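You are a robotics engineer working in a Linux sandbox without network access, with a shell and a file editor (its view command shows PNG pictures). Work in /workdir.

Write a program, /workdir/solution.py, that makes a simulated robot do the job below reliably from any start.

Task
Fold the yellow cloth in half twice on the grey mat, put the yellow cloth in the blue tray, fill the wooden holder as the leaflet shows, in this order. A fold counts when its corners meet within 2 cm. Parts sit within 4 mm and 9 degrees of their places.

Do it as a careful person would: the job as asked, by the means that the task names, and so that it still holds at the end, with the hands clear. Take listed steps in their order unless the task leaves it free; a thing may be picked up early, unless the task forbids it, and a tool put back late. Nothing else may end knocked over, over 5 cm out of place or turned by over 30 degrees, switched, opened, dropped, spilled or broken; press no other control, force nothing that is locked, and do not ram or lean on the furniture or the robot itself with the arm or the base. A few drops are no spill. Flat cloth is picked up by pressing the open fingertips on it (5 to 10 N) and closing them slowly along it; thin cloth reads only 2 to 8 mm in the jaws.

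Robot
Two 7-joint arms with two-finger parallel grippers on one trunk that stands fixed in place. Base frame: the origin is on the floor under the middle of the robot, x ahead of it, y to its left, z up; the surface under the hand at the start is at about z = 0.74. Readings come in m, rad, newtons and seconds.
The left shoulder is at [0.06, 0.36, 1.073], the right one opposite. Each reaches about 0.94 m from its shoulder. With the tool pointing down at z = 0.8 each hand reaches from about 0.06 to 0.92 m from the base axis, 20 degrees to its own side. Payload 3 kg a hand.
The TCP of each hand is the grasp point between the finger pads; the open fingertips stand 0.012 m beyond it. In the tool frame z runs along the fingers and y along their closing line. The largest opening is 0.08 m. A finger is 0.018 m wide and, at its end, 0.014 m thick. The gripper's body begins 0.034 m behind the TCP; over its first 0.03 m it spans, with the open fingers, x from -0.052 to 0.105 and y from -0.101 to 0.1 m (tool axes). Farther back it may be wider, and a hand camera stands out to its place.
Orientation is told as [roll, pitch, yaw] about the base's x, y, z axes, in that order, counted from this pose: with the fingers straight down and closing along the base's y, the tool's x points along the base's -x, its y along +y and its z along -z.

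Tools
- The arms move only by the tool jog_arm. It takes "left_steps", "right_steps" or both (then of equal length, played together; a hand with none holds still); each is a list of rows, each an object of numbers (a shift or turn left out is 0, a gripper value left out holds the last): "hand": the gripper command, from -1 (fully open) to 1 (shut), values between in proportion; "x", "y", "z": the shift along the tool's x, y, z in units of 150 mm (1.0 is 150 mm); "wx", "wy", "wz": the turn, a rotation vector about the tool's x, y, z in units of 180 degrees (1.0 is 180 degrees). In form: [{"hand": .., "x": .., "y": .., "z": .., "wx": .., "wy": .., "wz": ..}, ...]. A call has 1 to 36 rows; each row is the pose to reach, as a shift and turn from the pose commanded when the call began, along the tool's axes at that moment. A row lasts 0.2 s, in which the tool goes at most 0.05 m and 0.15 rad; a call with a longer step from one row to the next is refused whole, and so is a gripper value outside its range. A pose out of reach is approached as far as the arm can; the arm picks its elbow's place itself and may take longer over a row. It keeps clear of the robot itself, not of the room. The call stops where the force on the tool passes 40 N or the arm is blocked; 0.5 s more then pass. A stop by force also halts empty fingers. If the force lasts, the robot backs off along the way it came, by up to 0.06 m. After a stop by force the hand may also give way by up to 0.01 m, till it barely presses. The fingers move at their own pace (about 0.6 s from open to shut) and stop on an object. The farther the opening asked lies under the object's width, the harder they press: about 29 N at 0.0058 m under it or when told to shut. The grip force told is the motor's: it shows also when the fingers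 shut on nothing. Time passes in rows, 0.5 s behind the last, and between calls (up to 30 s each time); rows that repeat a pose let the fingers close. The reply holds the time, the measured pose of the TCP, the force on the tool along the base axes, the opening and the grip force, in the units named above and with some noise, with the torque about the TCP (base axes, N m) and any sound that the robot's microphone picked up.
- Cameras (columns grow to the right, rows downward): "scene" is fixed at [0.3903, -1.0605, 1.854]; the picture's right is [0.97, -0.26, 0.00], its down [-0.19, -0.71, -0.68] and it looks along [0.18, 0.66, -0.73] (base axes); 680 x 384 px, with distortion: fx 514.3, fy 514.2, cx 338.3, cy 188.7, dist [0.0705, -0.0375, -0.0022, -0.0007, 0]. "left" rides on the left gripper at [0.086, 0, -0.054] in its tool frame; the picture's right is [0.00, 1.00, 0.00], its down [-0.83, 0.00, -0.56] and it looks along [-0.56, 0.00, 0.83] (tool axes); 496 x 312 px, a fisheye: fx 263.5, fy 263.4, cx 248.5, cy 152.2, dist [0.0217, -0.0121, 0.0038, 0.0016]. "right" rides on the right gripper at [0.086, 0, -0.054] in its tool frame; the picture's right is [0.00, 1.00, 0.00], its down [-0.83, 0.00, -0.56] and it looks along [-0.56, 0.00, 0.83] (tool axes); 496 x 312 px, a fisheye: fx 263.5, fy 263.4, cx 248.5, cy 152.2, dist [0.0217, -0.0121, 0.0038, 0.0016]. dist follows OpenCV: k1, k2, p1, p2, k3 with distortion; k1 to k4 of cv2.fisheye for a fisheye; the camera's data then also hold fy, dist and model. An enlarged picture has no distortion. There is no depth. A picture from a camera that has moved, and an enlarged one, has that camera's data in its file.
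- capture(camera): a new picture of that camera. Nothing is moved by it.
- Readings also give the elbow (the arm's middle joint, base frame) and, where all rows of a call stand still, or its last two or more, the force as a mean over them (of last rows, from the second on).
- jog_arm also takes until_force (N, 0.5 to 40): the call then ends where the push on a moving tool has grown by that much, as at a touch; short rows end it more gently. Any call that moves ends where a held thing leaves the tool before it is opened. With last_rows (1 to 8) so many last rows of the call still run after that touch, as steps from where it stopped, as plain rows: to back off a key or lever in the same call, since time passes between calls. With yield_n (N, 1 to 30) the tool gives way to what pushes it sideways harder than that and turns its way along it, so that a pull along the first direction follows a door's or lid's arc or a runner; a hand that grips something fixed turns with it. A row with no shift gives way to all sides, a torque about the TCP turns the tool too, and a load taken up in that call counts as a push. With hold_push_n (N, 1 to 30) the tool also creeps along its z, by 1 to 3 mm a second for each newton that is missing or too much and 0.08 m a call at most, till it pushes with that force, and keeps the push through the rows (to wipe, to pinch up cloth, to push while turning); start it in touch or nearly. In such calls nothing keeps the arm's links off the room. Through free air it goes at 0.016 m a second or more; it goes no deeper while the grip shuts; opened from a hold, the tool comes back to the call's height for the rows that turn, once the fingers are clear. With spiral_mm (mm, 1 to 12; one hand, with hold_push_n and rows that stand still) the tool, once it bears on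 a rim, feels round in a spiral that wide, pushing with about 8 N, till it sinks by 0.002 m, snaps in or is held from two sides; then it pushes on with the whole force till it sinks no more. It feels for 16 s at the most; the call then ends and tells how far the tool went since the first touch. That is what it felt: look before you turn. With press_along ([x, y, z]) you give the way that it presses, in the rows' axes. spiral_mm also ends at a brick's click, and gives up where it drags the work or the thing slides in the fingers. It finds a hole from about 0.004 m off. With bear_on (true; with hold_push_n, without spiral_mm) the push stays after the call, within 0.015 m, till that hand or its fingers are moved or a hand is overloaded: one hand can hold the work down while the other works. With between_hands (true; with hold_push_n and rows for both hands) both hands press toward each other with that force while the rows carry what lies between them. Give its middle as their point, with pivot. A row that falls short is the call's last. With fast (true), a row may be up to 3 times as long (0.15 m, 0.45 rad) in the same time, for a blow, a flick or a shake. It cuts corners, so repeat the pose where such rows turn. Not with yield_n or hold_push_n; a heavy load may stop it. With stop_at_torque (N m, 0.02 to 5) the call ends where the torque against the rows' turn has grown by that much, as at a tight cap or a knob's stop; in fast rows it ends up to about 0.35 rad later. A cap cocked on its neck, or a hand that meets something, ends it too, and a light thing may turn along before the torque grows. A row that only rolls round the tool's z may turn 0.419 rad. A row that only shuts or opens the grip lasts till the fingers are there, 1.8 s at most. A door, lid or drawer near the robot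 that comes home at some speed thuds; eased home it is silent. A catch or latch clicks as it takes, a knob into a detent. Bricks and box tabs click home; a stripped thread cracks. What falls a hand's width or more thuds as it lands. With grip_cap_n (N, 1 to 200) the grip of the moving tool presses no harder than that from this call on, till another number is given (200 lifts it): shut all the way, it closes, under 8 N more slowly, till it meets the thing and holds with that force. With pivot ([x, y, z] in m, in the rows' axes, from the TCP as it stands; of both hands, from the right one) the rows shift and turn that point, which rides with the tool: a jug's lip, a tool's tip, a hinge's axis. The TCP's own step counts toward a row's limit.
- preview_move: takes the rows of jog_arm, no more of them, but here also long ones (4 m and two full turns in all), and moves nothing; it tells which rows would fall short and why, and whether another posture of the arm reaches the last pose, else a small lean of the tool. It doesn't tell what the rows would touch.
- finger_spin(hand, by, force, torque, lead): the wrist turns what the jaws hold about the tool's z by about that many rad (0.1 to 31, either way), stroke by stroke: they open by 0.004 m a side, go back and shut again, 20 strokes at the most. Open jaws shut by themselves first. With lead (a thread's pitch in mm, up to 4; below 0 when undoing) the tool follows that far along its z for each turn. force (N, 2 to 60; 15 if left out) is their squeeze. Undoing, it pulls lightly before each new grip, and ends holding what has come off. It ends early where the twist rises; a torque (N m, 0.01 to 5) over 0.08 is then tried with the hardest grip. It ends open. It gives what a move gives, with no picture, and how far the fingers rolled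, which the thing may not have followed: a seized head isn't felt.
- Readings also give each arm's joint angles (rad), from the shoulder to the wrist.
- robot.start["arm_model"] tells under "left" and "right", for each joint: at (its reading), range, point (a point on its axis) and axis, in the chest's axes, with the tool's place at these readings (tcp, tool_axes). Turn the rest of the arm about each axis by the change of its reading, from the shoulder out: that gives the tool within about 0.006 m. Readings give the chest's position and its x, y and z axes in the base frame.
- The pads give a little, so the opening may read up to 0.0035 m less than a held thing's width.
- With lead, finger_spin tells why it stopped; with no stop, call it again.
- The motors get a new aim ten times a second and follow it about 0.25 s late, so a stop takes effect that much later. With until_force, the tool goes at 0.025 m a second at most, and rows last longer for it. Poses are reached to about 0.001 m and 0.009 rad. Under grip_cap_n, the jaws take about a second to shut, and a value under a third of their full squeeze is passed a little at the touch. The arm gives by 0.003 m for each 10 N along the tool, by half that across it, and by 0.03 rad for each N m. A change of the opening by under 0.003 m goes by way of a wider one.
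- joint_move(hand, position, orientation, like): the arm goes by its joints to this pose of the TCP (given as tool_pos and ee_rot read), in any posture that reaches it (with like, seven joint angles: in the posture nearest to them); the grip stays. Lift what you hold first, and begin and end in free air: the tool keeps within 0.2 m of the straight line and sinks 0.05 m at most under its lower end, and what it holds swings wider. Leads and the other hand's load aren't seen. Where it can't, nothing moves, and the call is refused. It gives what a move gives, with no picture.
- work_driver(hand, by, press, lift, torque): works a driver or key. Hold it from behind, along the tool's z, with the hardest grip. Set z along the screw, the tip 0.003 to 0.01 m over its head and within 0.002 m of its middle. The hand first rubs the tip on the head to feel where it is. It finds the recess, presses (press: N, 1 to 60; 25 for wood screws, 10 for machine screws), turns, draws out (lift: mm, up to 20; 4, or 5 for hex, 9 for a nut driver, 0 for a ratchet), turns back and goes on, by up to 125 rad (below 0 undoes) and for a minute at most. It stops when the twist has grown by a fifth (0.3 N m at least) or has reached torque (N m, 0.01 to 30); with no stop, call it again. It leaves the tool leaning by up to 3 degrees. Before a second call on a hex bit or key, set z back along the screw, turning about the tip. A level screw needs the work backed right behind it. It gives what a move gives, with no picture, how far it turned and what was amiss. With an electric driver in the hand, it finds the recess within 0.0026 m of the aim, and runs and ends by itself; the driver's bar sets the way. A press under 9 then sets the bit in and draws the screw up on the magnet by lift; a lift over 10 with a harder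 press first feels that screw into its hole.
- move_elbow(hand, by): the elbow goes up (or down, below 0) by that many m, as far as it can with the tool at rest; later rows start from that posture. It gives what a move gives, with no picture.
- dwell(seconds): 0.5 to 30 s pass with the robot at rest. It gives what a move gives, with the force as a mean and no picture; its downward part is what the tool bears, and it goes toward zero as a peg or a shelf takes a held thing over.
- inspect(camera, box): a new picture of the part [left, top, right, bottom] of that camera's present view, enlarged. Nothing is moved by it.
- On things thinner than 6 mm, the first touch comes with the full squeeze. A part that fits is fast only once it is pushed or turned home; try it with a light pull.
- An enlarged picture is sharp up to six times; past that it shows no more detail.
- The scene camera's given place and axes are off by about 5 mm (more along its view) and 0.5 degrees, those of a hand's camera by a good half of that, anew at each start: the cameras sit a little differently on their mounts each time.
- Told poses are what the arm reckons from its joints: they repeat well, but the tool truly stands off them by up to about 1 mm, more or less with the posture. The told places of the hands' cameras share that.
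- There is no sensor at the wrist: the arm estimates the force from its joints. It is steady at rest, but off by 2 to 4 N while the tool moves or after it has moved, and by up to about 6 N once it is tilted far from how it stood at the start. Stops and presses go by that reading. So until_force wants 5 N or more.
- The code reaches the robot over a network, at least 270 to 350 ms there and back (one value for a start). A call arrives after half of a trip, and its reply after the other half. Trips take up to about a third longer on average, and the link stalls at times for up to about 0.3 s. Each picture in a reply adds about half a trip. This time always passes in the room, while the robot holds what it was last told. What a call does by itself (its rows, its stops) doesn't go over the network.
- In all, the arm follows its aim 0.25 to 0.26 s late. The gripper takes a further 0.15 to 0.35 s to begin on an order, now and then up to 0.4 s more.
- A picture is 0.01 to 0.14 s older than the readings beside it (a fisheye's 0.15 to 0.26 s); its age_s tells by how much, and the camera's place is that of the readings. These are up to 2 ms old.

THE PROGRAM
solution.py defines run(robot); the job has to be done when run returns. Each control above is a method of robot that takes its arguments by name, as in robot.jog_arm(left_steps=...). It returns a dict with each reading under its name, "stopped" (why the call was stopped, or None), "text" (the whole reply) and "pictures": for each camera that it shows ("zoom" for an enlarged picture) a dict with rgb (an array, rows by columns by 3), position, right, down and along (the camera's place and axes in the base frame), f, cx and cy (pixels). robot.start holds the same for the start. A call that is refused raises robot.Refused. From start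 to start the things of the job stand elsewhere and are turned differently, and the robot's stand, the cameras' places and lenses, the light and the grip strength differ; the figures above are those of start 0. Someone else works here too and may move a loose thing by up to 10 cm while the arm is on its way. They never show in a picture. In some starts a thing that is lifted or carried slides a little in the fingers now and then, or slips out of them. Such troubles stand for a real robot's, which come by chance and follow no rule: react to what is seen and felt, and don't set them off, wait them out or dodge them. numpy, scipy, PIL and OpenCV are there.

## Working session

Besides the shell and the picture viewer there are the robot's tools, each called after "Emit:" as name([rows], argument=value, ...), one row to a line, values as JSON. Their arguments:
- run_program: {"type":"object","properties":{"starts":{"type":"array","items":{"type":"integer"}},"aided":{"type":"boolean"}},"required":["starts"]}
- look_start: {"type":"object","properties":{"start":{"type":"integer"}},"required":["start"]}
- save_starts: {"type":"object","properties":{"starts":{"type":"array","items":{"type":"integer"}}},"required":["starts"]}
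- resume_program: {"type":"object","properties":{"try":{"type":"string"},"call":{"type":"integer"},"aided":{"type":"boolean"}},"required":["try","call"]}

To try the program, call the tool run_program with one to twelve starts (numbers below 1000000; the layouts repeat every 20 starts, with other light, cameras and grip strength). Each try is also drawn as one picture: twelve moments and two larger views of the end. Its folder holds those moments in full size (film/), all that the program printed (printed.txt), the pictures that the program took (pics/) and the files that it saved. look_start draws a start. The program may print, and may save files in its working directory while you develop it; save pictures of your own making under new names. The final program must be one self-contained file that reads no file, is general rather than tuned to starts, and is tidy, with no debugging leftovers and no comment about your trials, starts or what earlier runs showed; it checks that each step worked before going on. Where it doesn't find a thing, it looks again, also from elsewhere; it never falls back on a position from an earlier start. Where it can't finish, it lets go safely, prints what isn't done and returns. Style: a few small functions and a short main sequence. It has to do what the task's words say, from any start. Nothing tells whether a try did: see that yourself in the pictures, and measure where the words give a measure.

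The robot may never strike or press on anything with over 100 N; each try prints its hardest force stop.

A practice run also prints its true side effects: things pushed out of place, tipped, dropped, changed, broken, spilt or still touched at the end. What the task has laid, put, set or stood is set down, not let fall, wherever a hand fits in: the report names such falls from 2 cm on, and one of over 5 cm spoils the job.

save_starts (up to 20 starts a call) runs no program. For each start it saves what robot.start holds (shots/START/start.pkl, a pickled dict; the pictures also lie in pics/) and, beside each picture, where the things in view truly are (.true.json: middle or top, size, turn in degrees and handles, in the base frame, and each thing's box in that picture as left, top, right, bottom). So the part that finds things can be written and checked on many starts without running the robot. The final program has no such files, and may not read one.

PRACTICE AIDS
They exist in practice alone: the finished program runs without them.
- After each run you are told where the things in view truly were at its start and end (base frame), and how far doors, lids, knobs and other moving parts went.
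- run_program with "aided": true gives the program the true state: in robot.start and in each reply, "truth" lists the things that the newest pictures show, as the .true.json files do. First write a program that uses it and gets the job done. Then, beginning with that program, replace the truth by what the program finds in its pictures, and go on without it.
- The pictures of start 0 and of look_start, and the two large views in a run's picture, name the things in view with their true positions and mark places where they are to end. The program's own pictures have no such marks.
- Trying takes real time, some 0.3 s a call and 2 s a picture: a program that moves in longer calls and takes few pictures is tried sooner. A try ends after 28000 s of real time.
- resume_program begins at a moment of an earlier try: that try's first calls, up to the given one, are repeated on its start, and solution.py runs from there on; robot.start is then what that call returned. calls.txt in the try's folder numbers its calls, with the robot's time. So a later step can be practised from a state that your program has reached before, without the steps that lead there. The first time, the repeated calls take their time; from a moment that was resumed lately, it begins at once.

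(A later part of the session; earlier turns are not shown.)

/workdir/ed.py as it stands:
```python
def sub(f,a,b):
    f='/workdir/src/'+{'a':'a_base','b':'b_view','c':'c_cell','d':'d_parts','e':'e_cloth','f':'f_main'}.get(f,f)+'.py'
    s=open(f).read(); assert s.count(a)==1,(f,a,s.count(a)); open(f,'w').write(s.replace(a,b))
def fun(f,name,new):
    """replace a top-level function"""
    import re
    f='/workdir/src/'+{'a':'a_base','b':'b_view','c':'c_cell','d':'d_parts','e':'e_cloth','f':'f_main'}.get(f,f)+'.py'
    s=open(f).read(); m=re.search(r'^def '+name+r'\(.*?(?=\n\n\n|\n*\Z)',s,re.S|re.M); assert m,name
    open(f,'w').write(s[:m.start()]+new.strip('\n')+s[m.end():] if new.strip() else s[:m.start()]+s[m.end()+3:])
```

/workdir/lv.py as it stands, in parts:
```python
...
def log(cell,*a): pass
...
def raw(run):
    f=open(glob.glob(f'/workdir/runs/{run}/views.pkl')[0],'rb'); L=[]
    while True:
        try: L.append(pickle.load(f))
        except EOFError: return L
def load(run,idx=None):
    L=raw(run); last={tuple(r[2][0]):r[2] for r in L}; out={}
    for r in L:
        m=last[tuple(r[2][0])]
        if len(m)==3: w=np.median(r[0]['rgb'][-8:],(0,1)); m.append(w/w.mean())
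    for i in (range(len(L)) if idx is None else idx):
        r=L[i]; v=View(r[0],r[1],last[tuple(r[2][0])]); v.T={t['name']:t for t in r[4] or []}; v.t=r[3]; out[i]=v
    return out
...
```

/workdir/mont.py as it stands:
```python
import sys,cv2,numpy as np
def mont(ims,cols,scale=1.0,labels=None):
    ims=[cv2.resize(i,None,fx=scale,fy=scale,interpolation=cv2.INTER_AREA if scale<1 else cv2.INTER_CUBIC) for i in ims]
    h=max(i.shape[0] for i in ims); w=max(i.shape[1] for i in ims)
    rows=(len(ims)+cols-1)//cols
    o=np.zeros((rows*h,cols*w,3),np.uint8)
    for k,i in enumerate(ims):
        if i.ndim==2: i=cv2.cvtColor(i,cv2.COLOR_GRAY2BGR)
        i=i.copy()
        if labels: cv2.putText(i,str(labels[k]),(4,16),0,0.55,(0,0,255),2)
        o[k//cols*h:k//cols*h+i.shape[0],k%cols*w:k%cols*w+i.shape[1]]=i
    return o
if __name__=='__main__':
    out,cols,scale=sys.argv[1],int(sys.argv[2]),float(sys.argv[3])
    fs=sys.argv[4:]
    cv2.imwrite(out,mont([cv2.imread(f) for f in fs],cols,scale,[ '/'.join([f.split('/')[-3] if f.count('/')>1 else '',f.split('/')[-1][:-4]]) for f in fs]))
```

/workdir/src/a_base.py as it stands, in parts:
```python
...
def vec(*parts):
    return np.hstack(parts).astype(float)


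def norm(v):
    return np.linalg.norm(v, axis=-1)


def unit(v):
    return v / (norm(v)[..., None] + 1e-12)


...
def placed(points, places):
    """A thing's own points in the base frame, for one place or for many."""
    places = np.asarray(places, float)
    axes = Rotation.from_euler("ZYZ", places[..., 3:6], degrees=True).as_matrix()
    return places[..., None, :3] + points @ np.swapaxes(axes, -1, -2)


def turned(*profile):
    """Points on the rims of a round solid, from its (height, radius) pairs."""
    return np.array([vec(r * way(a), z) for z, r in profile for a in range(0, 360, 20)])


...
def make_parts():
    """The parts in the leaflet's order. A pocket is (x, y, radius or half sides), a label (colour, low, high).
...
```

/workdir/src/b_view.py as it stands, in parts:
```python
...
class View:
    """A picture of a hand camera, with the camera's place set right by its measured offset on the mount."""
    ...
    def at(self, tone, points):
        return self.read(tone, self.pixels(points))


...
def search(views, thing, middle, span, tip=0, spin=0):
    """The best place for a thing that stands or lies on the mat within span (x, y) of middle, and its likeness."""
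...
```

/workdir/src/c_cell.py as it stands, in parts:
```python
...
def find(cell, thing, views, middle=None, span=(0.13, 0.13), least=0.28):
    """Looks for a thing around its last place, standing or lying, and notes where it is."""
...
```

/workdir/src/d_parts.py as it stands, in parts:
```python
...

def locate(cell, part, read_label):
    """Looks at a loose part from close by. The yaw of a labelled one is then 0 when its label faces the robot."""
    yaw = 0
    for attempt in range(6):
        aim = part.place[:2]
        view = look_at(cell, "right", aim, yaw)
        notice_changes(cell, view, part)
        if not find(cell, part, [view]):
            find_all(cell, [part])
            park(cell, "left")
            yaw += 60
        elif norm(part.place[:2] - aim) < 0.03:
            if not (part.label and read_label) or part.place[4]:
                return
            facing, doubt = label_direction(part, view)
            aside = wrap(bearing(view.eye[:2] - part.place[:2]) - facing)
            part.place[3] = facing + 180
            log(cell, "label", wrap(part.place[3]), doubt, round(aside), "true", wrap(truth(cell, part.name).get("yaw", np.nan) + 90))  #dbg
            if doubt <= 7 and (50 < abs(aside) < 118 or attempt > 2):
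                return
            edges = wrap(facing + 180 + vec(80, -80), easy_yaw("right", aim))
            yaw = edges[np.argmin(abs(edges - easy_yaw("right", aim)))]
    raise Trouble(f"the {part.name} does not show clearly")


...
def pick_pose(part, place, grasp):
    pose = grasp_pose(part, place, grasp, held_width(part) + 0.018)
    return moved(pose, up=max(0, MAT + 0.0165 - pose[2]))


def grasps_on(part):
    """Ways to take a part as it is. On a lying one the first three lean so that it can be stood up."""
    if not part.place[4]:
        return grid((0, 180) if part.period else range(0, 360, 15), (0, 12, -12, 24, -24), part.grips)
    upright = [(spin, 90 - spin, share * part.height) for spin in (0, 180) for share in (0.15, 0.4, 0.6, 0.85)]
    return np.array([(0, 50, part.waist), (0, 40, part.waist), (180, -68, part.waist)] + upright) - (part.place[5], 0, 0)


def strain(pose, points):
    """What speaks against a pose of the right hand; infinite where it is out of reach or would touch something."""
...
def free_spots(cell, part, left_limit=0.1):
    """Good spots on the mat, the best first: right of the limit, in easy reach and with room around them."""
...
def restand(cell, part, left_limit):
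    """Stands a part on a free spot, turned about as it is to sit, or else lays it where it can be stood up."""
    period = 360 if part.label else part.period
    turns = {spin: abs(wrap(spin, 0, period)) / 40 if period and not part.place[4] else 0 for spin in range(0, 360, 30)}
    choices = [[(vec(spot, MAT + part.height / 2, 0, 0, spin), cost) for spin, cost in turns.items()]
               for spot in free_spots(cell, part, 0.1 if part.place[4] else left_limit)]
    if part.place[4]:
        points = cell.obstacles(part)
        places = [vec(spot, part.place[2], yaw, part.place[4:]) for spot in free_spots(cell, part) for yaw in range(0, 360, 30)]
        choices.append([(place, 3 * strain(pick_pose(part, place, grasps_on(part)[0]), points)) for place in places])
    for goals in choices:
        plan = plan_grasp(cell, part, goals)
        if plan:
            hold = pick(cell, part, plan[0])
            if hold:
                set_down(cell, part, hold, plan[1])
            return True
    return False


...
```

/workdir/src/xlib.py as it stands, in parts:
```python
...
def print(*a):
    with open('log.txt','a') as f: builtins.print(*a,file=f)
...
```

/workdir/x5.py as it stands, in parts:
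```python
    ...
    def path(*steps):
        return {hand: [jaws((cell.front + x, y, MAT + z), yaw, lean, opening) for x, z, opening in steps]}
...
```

Emit:
run_program(starts=[5000,5001,5002,5003,5004,5005,5006,5007,5008,5009,5010,5011])

```text
start 5000: the program ran to its end; ended at 920 s after 445 calls; force stops 0; side effects: none; picture: runs/053_start5000/film.png
truly, at the start (base frame, m): yellow cloth middle [0.63, 0.097, 0.755], its own corners [[0.652, 0.12, 0.741], [0.682, 0.06, 0.741], [0.52, 0.056, 0.741], [0.588, 0.225, 0.743]], 27% lying open; grey mat top [0.78, 0.045, 0.74], turned -90.0 degrees; cloth tray top [0.591, 0.392, 0.744], turned -106.0 degrees; finger cot jar middle [0.632, -0.468, 0.769], turned -78.0 degrees; cleaner bottle middle [0.516, -0.148, 0.79], turned -97.0 degrees; oil bottle middle [0.49, -0.287, 0.787], turned -133.0 degrees; dusting brush middle [0.547, -0.328, 0.787], turned -91.0 degrees; deburring stone middle [0.575, -0.149, 0.777], turned -40.0 degrees; wooden holder middle [0.705, -0.285, 0.754], turned -90.0 degrees; blue tray middle [0.591, 0.392, 0.754], turned -106.0 degrees
truly, at the end (base frame, m): yellow cloth middle [0.596, 0.396, 0.748], its own corners [[0.511, 0.344, 0.752], [0.509, 0.354, 0.747], [0.512, 0.348, 0.747], [0.512, 0.344, 0.755]], 27% lying open; grey mat top [0.78, 0.045, 0.74], turned -90.0 degrees; cloth tray top [0.591, 0.392, 0.744], turned -106.0 degrees; finger cot jar middle [0.705, -0.234, 0.775], turned 90.0 degrees; cleaner bottle middle [0.726, -0.297, 0.796], turned -91.0 degrees; oil bottle middle [0.728, -0.351, 0.793], turned -91.0 degrees; dusting brush middle [0.679, -0.352, 0.793], turned -91.0 degrees; deburring stone middle [0.674, -0.297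, 0.783], turned 90.0 degrees; blue tray middle [0.591, 0.392, 0.754], turned -106.0 degrees
Trying again: the pinch was stopped
Trying again: the cleaner bottle slipped
Trying again: the finger cot jar slipped
Trying again: the finger cot jar slipped

start 5001: the program ran to its end; ended at 679 s after 338 calls; force stops 0; side effects: none; picture: runs/053_start5001/film.png
truly, at the start (base frame, m): yellow cloth middle [0.671, 0.027, 0.755], its own corners [[0.684, 0.049, 0.741], [0.73, -0.003, 0.741], [0.573, -0.042, 0.741], [0.593, 0.153, 0.741]], 33% lying open; grey mat top [0.83, 0.045, 0.74], turned -90.0 degrees; cloth tray top [0.809, 0.371, 0.744], turned -60.0 degrees; finger cot jar middle [0.766, -0.073, 0.769], turned 50.0 degrees; cleaner bottle middle [0.549, -0.289, 0.79], turned 106.0 degrees; oil bottle middle [0.519, -0.123, 0.787], turned -96.0 degrees; dusting brush middle [0.633, -0.369, 0.787], turned -100.0 degrees; deburring stone middle [0.546, -0.211, 0.777], turned -104.0 degrees; wooden holder middle [0.755, -0.285, 0.754], turned -90.0 degrees
truly, at the end (base frame, m): yellow cloth middle [0.814, 0.377, 0.748], its own corners [[0.791, 0.278, 0.753], [0.797, 0.283, 0.745], [0.785, 0.283, 0.75], [0.789, 0.278, 0.752]], 27% lying open; grey mat top [0.83, 0.045, 0.74], turned -90.0 degrees; cloth tray top [0.809, 0.371, 0.744], turned -60.0 degrees; finger cot jar middle [0.754, -0.233, 0.775], turned -89.0 degrees; cleaner bottle middle [0.778, -0.298, 0.796], turned -90.0 degrees; oil bottle middle [0.78, -0.352, 0.793], turned -92.0 degrees; dusting brush middle [0.729, -0.352, 0.793], turned -100.0 degrees; deburring stone middle [0.725, -0.298, 0.783], turned -91.0 degrees
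Trying again: the cleaner bottle slipped

start 5002: the program ran to its end; ended at 636 s after 311 calls; force stops 0; side effects: none; picture: runs/053_start5002/film.png
truly, at the start (base frame, m): yellow cloth middle [0.775, 0.117, 0.758], its own corners [[0.789, 0.141, 0.745], [0.832, 0.084, 0.741], [0.676, 0.083, 0.741], [0.699, 0.249, 0.742]], 34% lying open; grey mat top [0.93, 0.095, 0.74], turned -90.0 degrees; cloth tray top [0.784, 0.411, 0.744], turned -67.0 degrees; finger cot jar middle [0.678, -0.414, 0.769], turned 155.0 degrees; cleaner bottle middle [0.667, -0.159, 0.79], turned 149.0 degrees; oil bottle middle [0.81, -0.374, 0.787], turned -108.0 degrees; dusting brush middle [0.653, -0.237, 0.787], turned -105.0 degrees; deburring stone middle [0.745, -0.16, 0.777], turned -38.0 degrees; wooden holder middle [0.855, -0.235, 0.754], turned -90.0 degrees
truly, at the end (base frame, m): yellow cloth middle [0.788, 0.412, 0.748], its own corners [[0.755, 0.317, 0.749], [0.759, 0.32, 0.745], [0.749, 0.324, 0.748], [0.752, 0.317, 0.749]], 27% lying open; grey mat top [0.93, 0.095, 0.74], turned -90.0 degrees; cloth tray top [0.784, 0.411, 0.744], turned -67.0 degrees; finger cot jar middle [0.857, -0.183, 0.775], turned -93.0 degrees; cleaner bottle middle [0.878, -0.247, 0.796], turned -91.0 degrees; oil bottle middle [0.88, -0.302, 0.793], turned -89.0 degrees; dusting brush middle [0.828, -0.302, 0.793], turned -105.0 degrees; deburring stone middle [0.824, -0.246, 0.783], turned 90.0 degrees

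start 5003: the program ran to its end; ended at 667 s after 333 calls; force stops 0; side effects: none; picture: runs/053_start5003/film.png
truly, at the start (base frame, m): yellow cloth middle [0.722, 0.027, 0.757], its own corners [[0.718, 0.045, 0.741], [0.781, 0.016, 0.741], [0.678, -0.082, 0.741], [0.595, 0.093, 0.742]], 31% lying open; grey mat top [0.88, 0.045, 0.74], turned -90.0 degrees; cloth tray top [0.845, 0.363, 0.744], turned -110.0 degrees; finger cot jar middle [0.654, -0.267, 0.769], turned 81.0 degrees; cleaner bottle middle [0.592, -0.069, 0.79], turned -98.0 degrees; oil bottle middle [0.709, -0.173, 0.787], turned 44.0 degrees; dusting brush middle [0.686, -0.36, 0.787], turned -86.0 degrees; deburring stone middle [0.594, -0.198, 0.777], turned -65.0 degrees; wooden holder middle [0.805, -0.285, 0.754], turned -90.0 degrees
truly, at the end (base frame, m): yellow cloth middle [0.849, 0.367, 0.748], its own corners [[0.762, 0.318, 0.753], [0.764, 0.322, 0.745], [0.759, 0.328, 0.748], [0.759, 0.321, 0.75]], 27% lying open; grey mat top [0.88, 0.045, 0.74], turned -90.0 degrees; cloth tray top [0.845, 0.363, 0.744], turned -110.0 degrees; finger cot jar middle [0.805, -0.232, 0.775], turned -90.0 degrees; cleaner bottle middle [0.826, -0.297, 0.796], turned -91.0 degrees; oil bottle middle [0.828, -0.35, 0.793], turned -90.0 degrees; dusting brush middle [0.778, -0.35, 0.793], turned -84.0 degrees; deburring stone middle [0.774, -0.297, 0.783], turned 90.0 degrees

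start 5004: the program ran to its end; ended at 658 s after 331 calls; force stops 0; side effects: none; picture: runs/053_start5004/film.png
truly, at the start (base frame, m): yellow cloth middle [0.791, 0.09, 0.76], its own corners [[0.798, 0.121, 0.743], [0.859, 0.069, 0.741], [0.714, 0.002, 0.741], [0.701, 0.204, 0.741]], 32% lying open; grey mat top [0.93, 0.095, 0.74], turned -90.0 degrees; cloth tray top [0.787, 0.4, 0.744], turned -93.0 degrees; finger cot jar middle [0.867, -0.398, 0.769], turned -125.0 degrees; cleaner bottle middle [0.632, -0.199, 0.79], turned -25.0 degrees; oil bottle middle [0.695, -0.168, 0.787], turned 44.0 degrees; dusting brush middle [0.742, -0.327, 0.787], turned -81.0 degrees; deburring stone middle [0.787, -0.079, 0.777], turned -64.0 degrees
truly, at the end (base frame, m): yellow cloth middle [0.79, 0.405, 0.749], its own corners [[0.721, 0.332, 0.751], [0.722, 0.338, 0.745], [0.712, 0.345, 0.747], [0.719, 0.333, 0.747]], 27% lying open; grey mat top [0.93, 0.095, 0.74], turned -90.0 degrees; cloth tray top [0.787, 0.4, 0.744], turned -93.0 degrees; finger cot jar middle [0.855, -0.183, 0.775], turned -91.0 degrees; cleaner bottle middle [0.876, -0.247, 0.796], turned -87.0 degrees; oil bottle middle [0.88, -0.301, 0.793], turned -91.0 degrees; dusting brush middle [0.828, -0.301, 0.793], turned -81.0 degrees; deburring stone middle [0.826, -0.247, 0.783], turned 90.0 degrees

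start 5005: the program ran to its end; ended at 880 s after 430 calls; force stops 0; side effects: none; picture: runs/053_start5005/film.png
truly, at the start (base frame, m): yellow cloth middle [0.725, 0.081, 0.757], its own corners [[0.713, 0.115, 0.745], [0.777, 0.083, 0.741], [0.685, -0.024, 0.741], [0.592, 0.135, 0.742]], 30% lying open; grey mat top [0.83, 0.045, 0.74], turned -90.0 degrees; cloth tray top [0.794, 0.265, 0.744], turned -90.0 degrees; finger cot jar middle [0.604, -0.414, 0.769], turned -152.0 degrees; cleaner bottle middle [0.625, -0.064, 0.79], turned 98.0 degrees; oil bottle middle [0.596, -0.239, 0.787], turned 154.0 degrees; dusting brush middle [0.55, -0.321, 0.787], turned -109.0 degrees; deburring stone middle [0.652, -0.243, 0.777], turned -70.0 degrees; wooden holder middle [0.755, -0.285, 0.754], turned -90.0 degrees; blue tray middle [0.794, 0.265, 0.754], turned -90.0 degrees
truly, at the end (base frame, m): yellow cloth middle [0.796, 0.266, 0.748], its own corners [[0.733, 0.19, 0.752], [0.735, 0.193, 0.745], [0.726, 0.199, 0.75], [0.731, 0.191, 0.749]], 27% lying open; grey mat top [0.83, 0.045, 0.74], turned -90.0 degrees; cloth tray top [0.794, 0.265, 0.744], turned -90.0 degrees; finger cot jar middle [0.753, -0.233, 0.775], turned -90.0 degrees; cleaner bottle middle [0.776, -0.298, 0.796], turned -90.0 degrees; oil bottle middle [0.779, -0.352, 0.793], turned -93.0 degrees; dusting brush middle [0.728, -0.351, 0.793], turned -80.0 degrees; deburring stone middle [0.724, -0.296, 0.783], turned -91.0 degrees
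Trying again: the oil bottle slipped
Trying again: the cleaner bottle slipped

start 5006: the program ran to its end; ended at 710 s after 342 calls; force stops 0; side effects: none; picture: runs/053_start5006/film.png
truly, at the start (base frame, m): yellow cloth middle [0.64, 0.079, 0.758], its own corners [[0.64, 0.116, 0.741], [0.697, 0.065, 0.741], [0.604, -0.036, 0.741], [0.52, 0.16, 0.741]], 31% lying open; grey mat top [0.78, 0.045, 0.74], turned -90.0 degrees; cloth tray top [0.605, 0.341, 0.744], turned -59.0 degrees; finger cot jar middle [0.555, -0.152, 0.769], turned 34.0 degrees; cleaner bottle middle [0.673, -0.114, 0.79], turned -2.0 degrees; oil bottle middle [0.476, -0.438, 0.787], turned 72.0 degrees; dusting brush middle [0.515, -0.22, 0.787], turned -96.0 degrees; deburring stone middle [0.593, -0.254, 0.777], turned -91.0 degrees; wooden holder middle [0.705, -0.285, 0.754], turned -90.0 degrees; blue tray middle [0.605, 0.341, 0.754], turned -59.0 degrees
truly, at the end (base frame, m): yellow cloth middle [0.603, 0.345, 0.749], its own corners [[0.583, 0.247, 0.753], [0.587, 0.25, 0.745], [0.574, 0.25, 0.747], [0.582, 0.249, 0.751]], 26% lying open; grey mat top [0.78, 0.045, 0.74], turned -90.0 degrees; cloth tray top [0.605, 0.34, 0.744], turned -59.0 degrees; finger cot jar middle [0.706, -0.233, 0.775], turned -85.0 degrees; cleaner bottle middle [0.727, -0.298, 0.796], turned -88.0 degrees; oil bottle middle [0.728, -0.351, 0.793], turned -89.0 degrees; dusting brush middle [0.678, -0.352, 0.793], turned -125.0 degrees; deburring stone middle [0.676, -0.297, 0.783], turned -91.0 degrees; blue tray middle [0.605, 0.34, 0.754], turned -59.0 degrees

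start 5007: the program ran to its end; ended at 677 s after 336 calls; force stops 0; side effects: none; picture: runs/053_start5007/film.png
truly, at the start (base frame, m): yellow cloth middle [0.714, 0.106, 0.758], its own corners [[0.72, 0.129, 0.743], [0.766, 0.077, 0.741], [0.625, 0.044, 0.741], [0.611, 0.206, 0.742]], 29% lying open; grey mat top [0.88, 0.045, 0.74], turned -90.0 degrees; cloth tray top [0.828, 0.415, 0.744], turned -122.0 degrees; finger cot jar middle [0.589, -0.444, 0.769], turned 74.0 degrees; cleaner bottle middle [0.813, -0.14, 0.79], turned 68.0 degrees; oil bottle middle [0.731, -0.444, 0.787], turned 56.0 degrees; dusting brush middle [0.674, -0.264, 0.787], turned -123.0 degrees; deburring stone middle [0.719, -0.153, 0.777], turned -35.0 degrees; wooden holder middle [0.805, -0.285, 0.754], turned -90.0 degrees
truly, at the end (base frame, m): yellow cloth middle [0.83, 0.422, 0.749], its own corners [[0.857, 0.326, 0.754], [0.86, 0.33, 0.745], [0.849, 0.326, 0.745], [0.856, 0.327, 0.75]], 26% lying open; grey mat top [0.88, 0.045, 0.74], turned -90.0 degrees; cloth tray top [0.828, 0.415, 0.744], turned -122.0 degrees; finger cot jar middle [0.804, -0.233, 0.775], turned -90.0 degrees; cleaner bottle middle [0.826, -0.298, 0.796], turned -89.0 degrees; oil bottle middle [0.828, -0.352, 0.793], turned -92.0 degrees; dusting brush middle [0.778, -0.352, 0.793], turned -123.0 degrees; deburring stone middle [0.776, -0.296, 0.783], turned 90.0 degrees

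start 5008: the program ran to its end; ended at 689 s after 347 calls; force stops 0; side effects: none; picture: runs/053_start5008/film.png
truly, at the start (base frame, m): yellow cloth middle [0.729, 0.059, 0.759], its own corners [[0.727, 0.076, 0.741], [0.78, 0.031, 0.741], [0.643, -0.009, 0.741], [0.636, 0.174, 0.742]], 32% lying open; grey mat top [0.88, -0.005, 0.74], turned -90.0 degrees; cloth tray top [0.856, 0.309, 0.744], turned -110.0 degrees; finger cot jar middle [0.745, -0.555, 0.769], turned 74.0 degrees; cleaner bottle middle [0.795, -0.193, 0.79], turned -109.0 degrees; oil bottle middle [0.703, -0.25, 0.787], turned -80.0 degrees; dusting brush middle [0.63, -0.351, 0.787], turned -70.0 degrees; deburring stone middle [0.635, -0.225, 0.777], turned -59.0 degrees; blue tray middle [0.856, 0.309, 0.754], turned -110.0 degrees; wooden holder middle [0.805, -0.335, 0.754], turned -90.0 degrees
truly, at the end (base frame, m): yellow cloth middle [0.862, 0.307, 0.748], its own corners [[0.773, 0.265, 0.755], [0.777, 0.266, 0.745], [0.769, 0.272, 0.749], [0.771, 0.266, 0.75]], 27% lying open; grey mat top [0.88, -0.005, 0.74], turned -90.0 degrees; cloth tray top [0.856, 0.309, 0.744], turned -110.0 degrees; finger cot jar middle [0.804, -0.285, 0.775], turned -88.0 degrees; cleaner bottle middle [0.826, -0.348, 0.796], turned -91.0 degrees; oil bottle middle [0.828, -0.402, 0.793], turned -91.0 degrees; dusting brush middle [0.778, -0.402, 0.793], turned -69.0 degrees; deburring stone middle [0.775, -0.348, 0.783], turned -90.0 degrees

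start 5009: the program ran to its end; ended at 747 s after 348 calls; force stops 0; side effects: none; picture: runs/053_start5009/film.png
truly, at the start (base frame, m): yellow cloth middle [0.693, -0.011, 0.757], its own corners [[0.691, 0.01, 0.741], [0.748, -0.035, 0.741], [0.619, -0.102, 0.741], [0.586, 0.082, 0.741]], 30% lying open; grey mat top [0.88, -0.005, 0.74], turned -90.0 degrees; cloth tray top [0.846, 0.258, 0.744], turned -127.0 degrees; finger cot jar middle [0.668, -0.166, 0.769], turned 146.0 degrees; cleaner bottle middle [0.66, -0.432, 0.79], turned 107.0 degrees; oil bottle middle [0.577, -0.156, 0.787], turned -97.0 degrees; dusting brush middle [0.647, -0.345, 0.787], turned -59.0 degrees; deburring stone middle [0.67, -0.302, 0.777], turned -38.0 degrees
truly, at the end (base frame, m): yellow cloth middle [0.859, 0.259, 0.748], its own corners [[0.867, 0.16, 0.753], [0.865, 0.163, 0.745], [0.858, 0.164, 0.746], [0.863, 0.16, 0.75]], 26% lying open; grey mat top [0.88, -0.005, 0.74], turned -90.0 degrees; cloth tray top [0.846, 0.258, 0.744], turned -127.0 degrees; finger cot jar middle [0.805, -0.283, 0.775], turned -90.0 degrees; cleaner bottle middle [0.826, -0.348, 0.796], turned -91.0 degrees; oil bottle middle [0.829, -0.401, 0.793], turned -90.0 degrees; dusting brush middle [0.779, -0.402, 0.793], turned -56.0 degrees; deburring stone middle [0.774, -0.348, 0.783], turned 90.0 degrees
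Trying again: the oil bottle slipped

start 5010: the program ran to its end; ended at 622 s after 310 calls; force stops 0; side effects: none; picture: runs/053_start5010/film.png
truly, at the start (base frame, m): yellow cloth middle [0.545, 0.014, 0.757], its own corners [[0.543, 0.034, 0.741], [0.598, 0.002, 0.741], [0.456, -0.066, 0.741], [0.435, 0.106, 0.741]], 31% lying open; grey mat top [0.73, 0.045, 0.74], turned -90.0 degrees; cloth tray top [0.653, 0.371, 0.744], turned -89.0 degrees; finger cot jar middle [0.489, -0.409, 0.769], turned -170.0 degrees; cleaner bottle middle [0.465, -0.264, 0.79], turned -43.0 degrees; oil bottle middle [0.421, -0.466, 0.787], turned 9.0 degrees; dusting brush middle [0.538, -0.342, 0.787], turned -114.0 degrees; deburring stone middle [0.567, -0.164, 0.777], turned -81.0 degrees; wooden holder middle [0.655, -0.285, 0.754], turned -90.0 degrees; blue tray middle [0.653, 0.371, 0.754], turned -89.0 degrees
truly, at the end (base frame, m): yellow cloth middle [0.653, 0.375, 0.748], its own corners [[0.587, 0.299, 0.755], [0.591, 0.302, 0.745], [0.584, 0.306, 0.751], [0.585, 0.3, 0.752]], 27% lying open; grey mat top [0.73, 0.045, 0.74], turned -90.0 degrees; cloth tray top [0.653, 0.371, 0.744], turned -89.0 degrees; finger cot jar middle [0.654, -0.233, 0.775], turned -91.0 degrees; cleaner bottle middle [0.676, -0.298, 0.796], turned -92.0 degrees; oil bottle middle [0.678, -0.351, 0.793], turned -91.0 degrees; dusting brush middle [0.628, -0.352, 0.793], turned -114.0 degrees; deburring stone middle [0.624, -0.296, 0.783], turned 90.0 degrees; blue tray middle [0.653, 0.371, 0.754], turned -89.0 degrees; wooden holder middle [0.655, -0.285, 0.754], turned -90.0 degrees

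start 5011: the program ran to its end; ended at 610 s after 303 calls; force stops 0; side effects: none; picture: runs/053_start5011/film.png
truly, at the start (base frame, m): yellow cloth middle [0.706, 0.113, 0.756], its own corners [[0.694, 0.14, 0.742], [0.77, 0.111, 0.741], [0.669, -0.006, 0.741], [0.577, 0.174, 0.742]], 33% lying open; grey mat top [0.83, 0.045, 0.74], turned -90.0 degrees; cloth tray top [0.708, 0.39, 0.744], turned -66.0 degrees; finger cot jar middle [0.576, -0.437, 0.769], turned -43.0 degrees; cleaner bottle middle [0.676, -0.075, 0.79], turned -157.0 degrees; oil bottle middle [0.582, -0.301, 0.787], turned -56.0 degrees; dusting brush middle [0.665, -0.337, 0.787], turned -80.0 degrees; deburring stone middle [0.578, -0.233, 0.777], turned -74.0 degrees; wooden holder middle [0.755, -0.285, 0.754], turned -90.0 degrees
truly, at the end (base frame, m): yellow cloth middle [0.711, 0.394, 0.747], its own corners [[0.68, 0.302, 0.752], [0.676, 0.301, 0.745], [0.671, 0.302, 0.746], [0.675, 0.301, 0.749]], 27% lying open; grey mat top [0.83, 0.045, 0.74], turned -90.0 degrees; cloth tray top [0.708, 0.39, 0.744], turned -66.0 degrees; finger cot jar middle [0.754, -0.235, 0.775], turned -90.0 degrees; cleaner bottle middle [0.775, -0.3, 0.796], turned -92.0 degrees; oil bottle middle [0.776, -0.354, 0.793], turned -89.0 degrees; dusting brush middle [0.728, -0.352, 0.793], turned -75.0 degrees; deburring stone middle [0.724, -0.3, 0.783], turned -89.0 degrees; blue tray middle [0.708, 0.39, 0.754], turned -66.0 degrees
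```

View /workdir/runs/053_start5000/film.png

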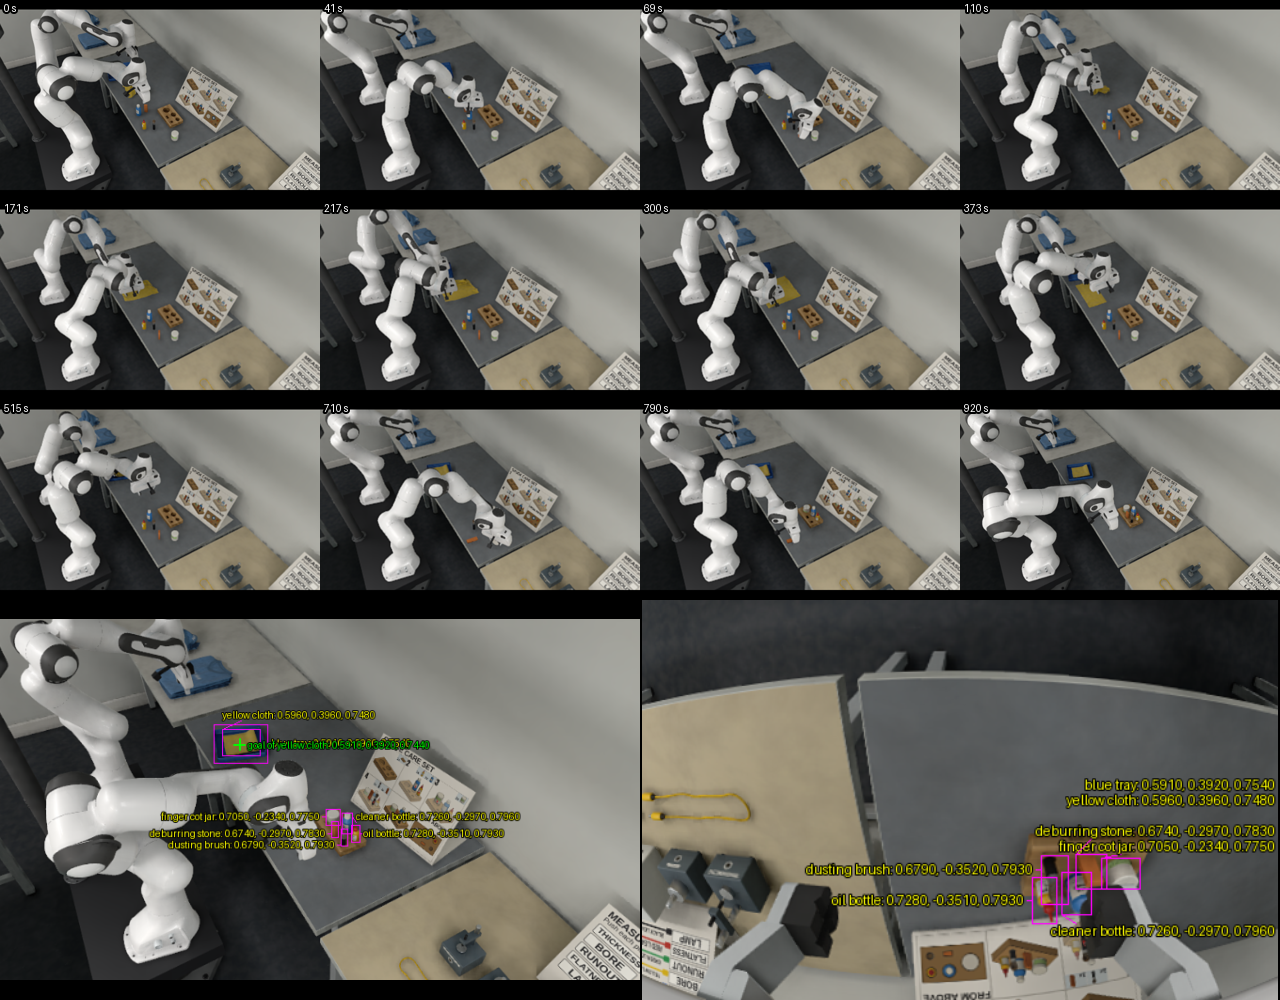

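```bash
cd /workdir; ls runs/053_start5000 runs/053_start5000/pics | tr '\n' ' ' | cut -c1-3500
```

```text
runs/053_start5000: calls.txt film film.png pics printed.txt solution.py  runs/053_start5000/pics: 000_left.json 000_left.png 000_right.json 000_right.png 000_scene.json 000_scene.png 002_left.json 002_left.png 003_right.json 003_right.png 006_left.json 006_left.png 007_right.json 007_right.png 009_left.json 009_left.png 010_right.json 010_right.png 013_left.json 013_left.png 014_right.json 014_right.png 018_right.json 018_right.png 021_right.json 021_right.png 028_right.json 028_right.png 037_right.json 037_right.png 040_right.json 040_right.png 048_right.json 048_right.png 060_left.json 060_left.png 063_left.json 063_left.png 064_right.json 064_right.png 073_left.json 073_left.png 094_left.json 094_left.png 095_right.json 095_right.png 100_left.json 100_left.png 110_left.json 110_left.png 119_left.json 119_left.png 121_left.json 121_left.png 123_right.json 123_right.png 149_left.json 149_left.png 150_right.json 150_right.png 155_left.json 155_left.png 164_left.json 164_left.png 166_left.json 166_left.png 167_right.json 167_right.png 174_left.json 174_left.png 175_right.json 175_right.png 177_left.json 177_left.png 178_right.json 178_right.png 182_left.json 182_left.png 183_right.json 183_right.png 194_left.json 194_left.png 195_right.json 195_right.png 197_left.json 197_left.png 198_right.json 198_right.png 200_left.json 200_left.png 201_right.json 201_right.png 210_left.json 210_left.png 219_left.json 219_left.png 222_left.json 222_left.png 224_left.json 224_left.png 225_right.json 225_right.png 232_left.json 232_left.png 233_right.json 233_right.png 236_left.json 236_left.png 237_right.json 237_right.png 240_left.json 240_left.png 241_right.json 241_right.png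 247_left.json 247_left.png 248_right.json 248_right.png 250_left.json 250_left.png 251_right.json 251_right.png 253_left.json 253_left.png 254_right.json 254_right.png 264_left.json 264_left.png 271_left.json 271_left.png 273_left.json 273_left.png 277_left.json 277_left.png 280_left.json 280_left.png 289_left.json 289_left.png 291_left.json 291_left.png 294_right.json 294_right.png 297_right.json 297_right.png 299_right.json 299_right.png 301_right.json 301_right.png 307_right.json 307_right.png 316_right.json 316_right.png 318_right.json 318_right.png 320_right.json 320_right.png 322_right.json 322_right.png 332_right.json 332_right.png 334_right.json 334_right.png 336_right.json 336_right.png 338_right.json 338_right.png 344_right.json 344_right.png 353_right.json 353_right.png 355_right.json 355_right.png 357_right.json 357_right.png 359_right.json 359_right.png 369_right.json 369_right.png 371_left.json 371_left.png 372_right.json 372_right.png 374_left.json 374_left.png 375_right.json 375_right.png 378_right.json 378_right.png 380_right.json 380_right.png 388_right.json 388_right.png 394_right.json 394_right.png 396_right.json 396_right.png 407_right.json 407_right.png 409_right.json 409_right.png 411_right.json 411_right.png 417_right.json 417_right.png 425_right.json 425_right.png 427_right.json 427_right.png 430_right.json 430_right.png 437_right.json 437_right.png 443_right.json 443_right.png 445_right.json 445_right.png 453_right.json 453_right.png 459_right.json 459_right.png 461_right.json 461_right.png 467_right.json 467_right.png 478_right.json 478_right.png 480_right.json 480_right.png 482_right.json 482_right.png 488_right.json 488_right.png 496_right.json 496_right.png 
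```

```bash
cd /workdir && cat > pm.py <<'E'
"""pm.py run_start cols from to [hand] : montage of a try's own pictures"""
import sys,glob,cv2,os
from mont import mont
r,c,a,b=sys.argv[1],*map(int,sys.argv[2:5]); h=(sys.argv[5:]+['*'])[0]
F=[f for f in sorted(glob.glob(f'runs/{r}/pics/*_{h}.png')) if a<=int(os.path.basename(f).split('_')[0])<=b]
cv2.imwrite('v/a.png',mont([cv2.imread(f) for f in F],c,min(1,3.2/c),[os.path.basename(f)[:-4] for f in F]))
E
python3 pm.py 053_start5000 4 355 445 right
```

```text
(no output)
```

View /workdir/v/a.png

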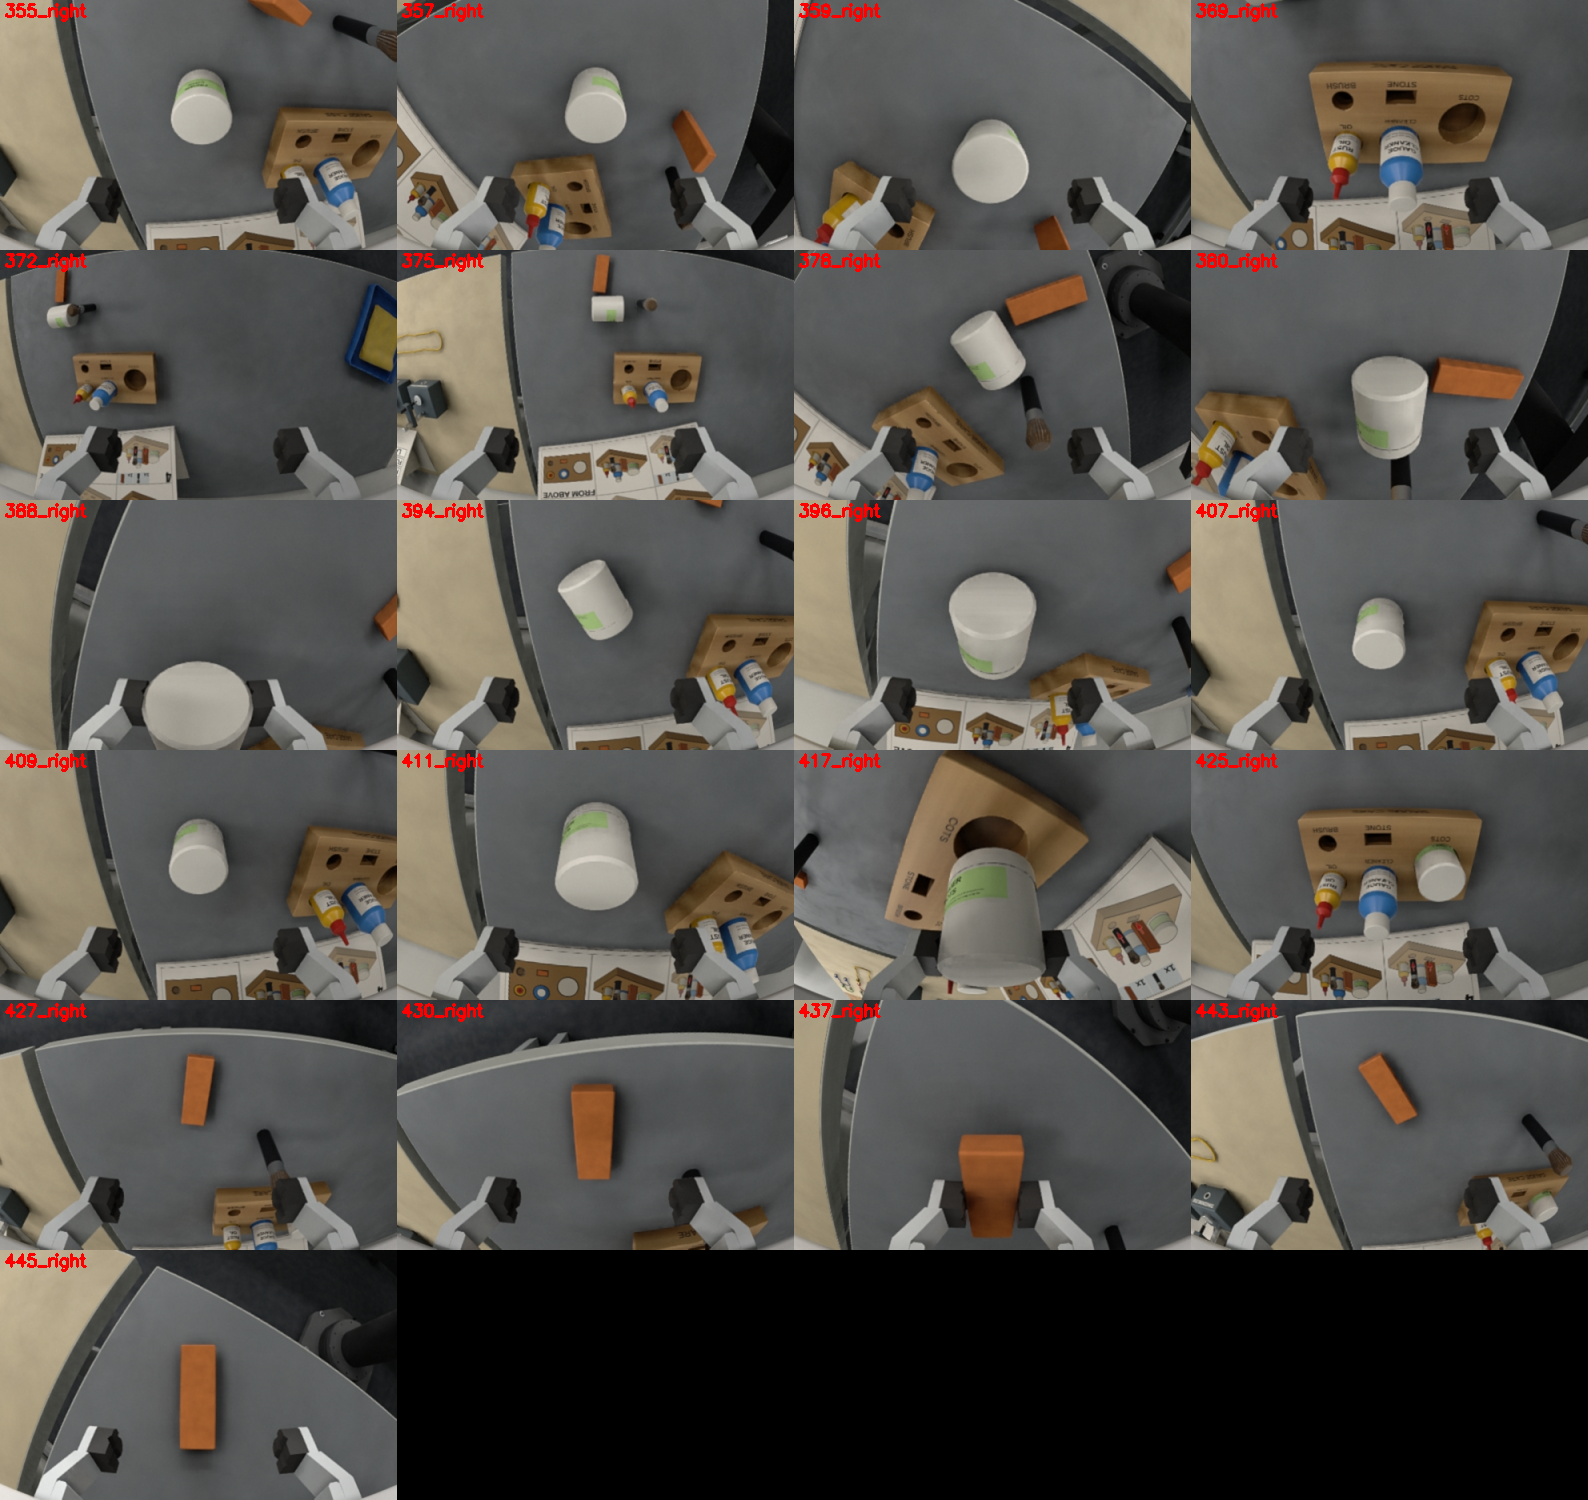

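```bash
cd /workdir && cat > p.py <<'E'
from ed import *
sub('d','''def locate(cell, part, read_label):''','''def is_reversed(part, view):
    """Whether the jar, alike at both ends, has its green label at the end that was taken for its foot."""
    band = turned(*((z - part.height / 2, part.radius) for z in np.linspace(*part.label[1:], 5)))
    marks = []
    for end in (1, -1):
        points, axis = (placed(band * (k, k, end), part.place) for k in (1, 0))
        marks.append(view.at("green", points) @ ((unit(points - axis) * unit(view.eye - points)).sum(1) > 0.2))
    return marks[1] > 2 * marks[0] + 2


def locate(cell, part, read_label):''')
sub('d','''        elif norm(part.place[:2] - aim) < 0.03:
''','''        elif norm(part.place[:2] - aim) < 0.03:
            if part.label and "green" in part.label and is_reversed(part, view):
                part.place[3 if part.place[4] else 4] += 180
                log(cell, "REVERSED", part.place)  #dbg
''')
sub('d','''    upright = [(spin, 90 - spin,''','''    if part.place[4] == 180:
        return np.array([(0, 112, part.height - part.waist), (180, -140, part.height - part.waist)])
    upright = [(spin, 90 - spin,''')
sub('d','''        places = [vec(spot, part.place[2], yaw, part.place[4:]) for spot in free_spots(cell, part) for yaw in range(0, 360, 30)]
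        choices.append([(place, 3 * strain(pick_pose(part, place, grasps_on(part)[0]), points)) for place in places])
''','''        places = [vec(spot, part.place[2], yaw, 90, part.place[5]) for spot in free_spots(cell, part) for yaw in range(0, 360, 30)]
        choices.append([(place, 3 * strain(pick_pose(part, place, (-place[5], 50, part.waist)), points)) for place in places])
        if part.place[4] == 180:
            part.place = min((vec(part.place[:3], yaw, 180, 0) for yaw in turns),
                             key=lambda place: min(strain(pick_pose(part, place, grasp), points) for grasp in grasps_on(part)))
''')
E
PYTHONPATH=. python3 p.py; cat runs/053_start5000/pics/407_right.json; cat x8.py
cat > t57.py <<'E'
from lv import *
import json,os,re
def marks(part,view):
    band = turned(*((z - part.height / 2, part.radius) for z in np.linspace(*part.label[1:], 5))); m=[]
    for end in (1, -1):
        points, axis = (placed(band * (k, k, end), part.place) for k in (1, 0))
        m.append(view.at("green", points) @ ((unit(points - axis) * unit(view.eye - points)).sum(1) > 0.2))
    return np.round(m,1)
class C: pass
c=C(); c.parts=make_parts(); jar=c.parts[2]
M=raw('052_start2400')[-1][2][:2]
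def pic(run,n,h='right',opening=.08):
    p=json.load(open(f'runs/{run}/pics/{n:03d}_{h}.json')); p={k:(np.array(v) if isinstance(v,list) else v) for k,v in p.items()}; p['rgb']=cv2.imread(f'runs/{run}/pics/{n:03d}_{h}.png')[...,::-1]
    return View(p,opening,[*M,np.zeros(3),np.ones(3)])
if __name__=='__main__':
  for n in (355,357,359,378,380,394,396,407,409,411):
    v=pic('053_start5000',n); ok=find(c,jar,[v],v.tcp[:2]); print(n,ok,jar.place,marks(jar,v),is_reversed(jar,v))
  out=[]
  for d in sorted(glob.glob('runs/051_*')+glob.glob('runs/042_*')):
    run=os.path.basename(d); S=[(int(m[1]),m[2]) for l in open(d+'/log.txt') if (m:=re.search(r' v(\d+)\] seen finger cot jar \[(.*?)\] 0\.[3-9]',l)) and int(m[1])>5]
    V=load(run,[i for i,_ in S])
    for i,p in S:
        jar.place=vec([float(x) for x in p.split()]); out.append(marks(jar,V[i]))
        if out[-1][1]>1: print(run,i,jar.place,out[-1])
  print(len(out))
E
python3 t57.py
```

```text
{"position": [0.5423, -0.488, 0.9392], "right": [-0.0017, 1.0, 0.004], "down": [0.8296, -0.0008, 0.5584], "along": [0.5584, 0.0043, -0.8296], "f": 263.5, "cx": 248.5, "cy": 152.2, "fy": 263.4, "dist": [0.0217, -0.0121, 0.0038, 0.0016], "model": "fisheye", "age_s": 0.178}
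def topple(cell, part, rng):
    locate(cell, part, False)
    if part.place[4]: return
    pts = cell.obstacles(part); tree = cKDTree(np.vstack([pts[:, :2], cell.cloth])); c = []
    for a in rng.permutation(np.arange(0, 360, 15)):
        d = way(a); end = part.place[:2] + 0.13 * d
        if end[0] < cell.front + .03 or end[1] < cell.right_end + .05 or tree.query(np.linspace(part.place[:2], end, 8))[0].min() < .03: continue
        p0 = vec(part.place[:2] - (part.radius + .02) * d, MAT + min(part.height, .08), wrap(a, 45, 180), 0, 0, .006); p1 = moved(p0, .07 * d)
        if min(clearance(p, pts) for p in np.linspace(p0, p1, 5)) > .005 and within_reach("right", p0) and within_reach("right", p1):
            cell.go("right", p0); cell.move({"right": [p1]}, .015); cell.move({"right": [moved(p1, up=.1)]})
            locate(cell, part, False); log(cell, "TOPPLED", part.name, a, truth(cell, part.name)); return

def run(robot):
    rng = np.random.default_rng(int(robot.start["pictures"]["left"]["rgb"].astype(int).sum()))
    cell = Cell(robot); survey(cell); park(cell, "left")
    for k in rng.permutation(5)[:4]:
        part = cell.parts[k]
        def step(cell):
            locate(cell, part, False)
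            if not part.place[4]: log(cell, "STANDS", part.name, truth(cell, part.name)); return True
            make_room(cell, part)
        try:
            topple(cell, part, rng)
            if part.place[4]: persist(cell, 4, "up", step)
        except Trouble as t: log(cell, "FAILED", part.name, t, truth(cell, part.name))
355 True [ 0.6277 -0.4694  0.769   0.      0.      0.    ] [24.7  1.2] False
357 True [ 0.6306 -0.4718  0.769   0.      0.      0.    ] [14.7  0.2] False
359 True [ 0.6315 -0.4693  0.769   0.      0.      0.    ] [0. 0.] False
378 True [ 0.5571 -0.3999  0.765  91.1228 90.      0.    ] [11.3  2.6] False
380 True [  0.5583  -0.3968   0.765  272.0862  90.       0.    ] [4.  9.7] False
394 True [  0.6165  -0.5159   0.765  207.6556  90.       0.    ] [ 3.7 13.7] True
396 True [  0.6186  -0.5152   0.765  209.2544  90.       0.    ] [7.4 7.9] False
407 True [ 0.6677 -0.4973  0.769   0.      0.      0.    ] [6.1 7.4] False
409 True [ 0.6685 -0.4978  0.769   0.      0.      0.    ] [7.2 6.6] False
411 True [ 0.6685 -0.4994  0.769   0.      0.      0.    ] [ 8.6 10.5] False
042_start2207 67 [ 0.5895 -0.4436  0.769   0.      0.      0.    ] [15.   1.3]
042_start2207 68 [ 0.5886 -0.4424  0.769   0.      0.      0.    ] [20.   3.5]
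042_start2212 67 [ 0.7509 -0.5112  0.769   0.      0.      0.    ] [25.   4.1]
042_start2213 119 [ 0.5998 -0.2935  0.769   0.      0.      0.    ] [20.7  1.2]
042_start2213 121 [ 0.5996 -0.2914  0.769   0.      0.      0.    ] [25.5  5.3]
042_start2213 124 [ 0.5993 -0.2922  0.769   0.      0.      0.    ] [22.9  1.1]
042_start2213 130 [ 0.5992 -0.2922  0.769   0.      0.      0.    ] [22.9  1.1]
042_start2213 132 [ 0.5995 -0.2913  0.769   0.      0.      0.    ] [24.7  3. ]
042_start2217 68 [ 0.519  -0.3237  0.769   0.      0.      0.    ] [15.   2.3]
042_start2217 69 [ 0.519  -0.3222  0.769   0.      0.      0.    ] [15.   3.4]
042_start2219 86 [ 0.696  -0.4239  0.769   0.      0.      0.    ] [15.   1.1]
051_start2400 73 [ 0.6318 -0.4671  0.769   0.      0.      0.    ] [14.9  1.2]
051_start2402 79 [ 0.7094 -0.3503  0.769   0.      0.      0.    ] [24.8  1.4]
051_start2403 170 [ 0.6546 -0.2656  0.769   0.      0.      0.    ] [15.   1.8]
051_start2408 79 [ 0.7461 -0.5527  0.769   0.      0.      0.    ] [15.   1.1]
051_start2408 80 [ 0.7454 -0.552   0.769   0.      0.      0.    ] [20.   4.4]
051_start2413 74 [ 0.5985 -0.3038  0.769   0.      0.      0.    ] [21.9  1.3]
051_start2413 80 [ 0.5983 -0.3036  0.769   0.      0.      0.    ] [21.4  1.7]
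051_start2413 82 [ 0.5982 -0.3028  0.769   0.      0.      0.    ] [21.6  2.3]
101
```

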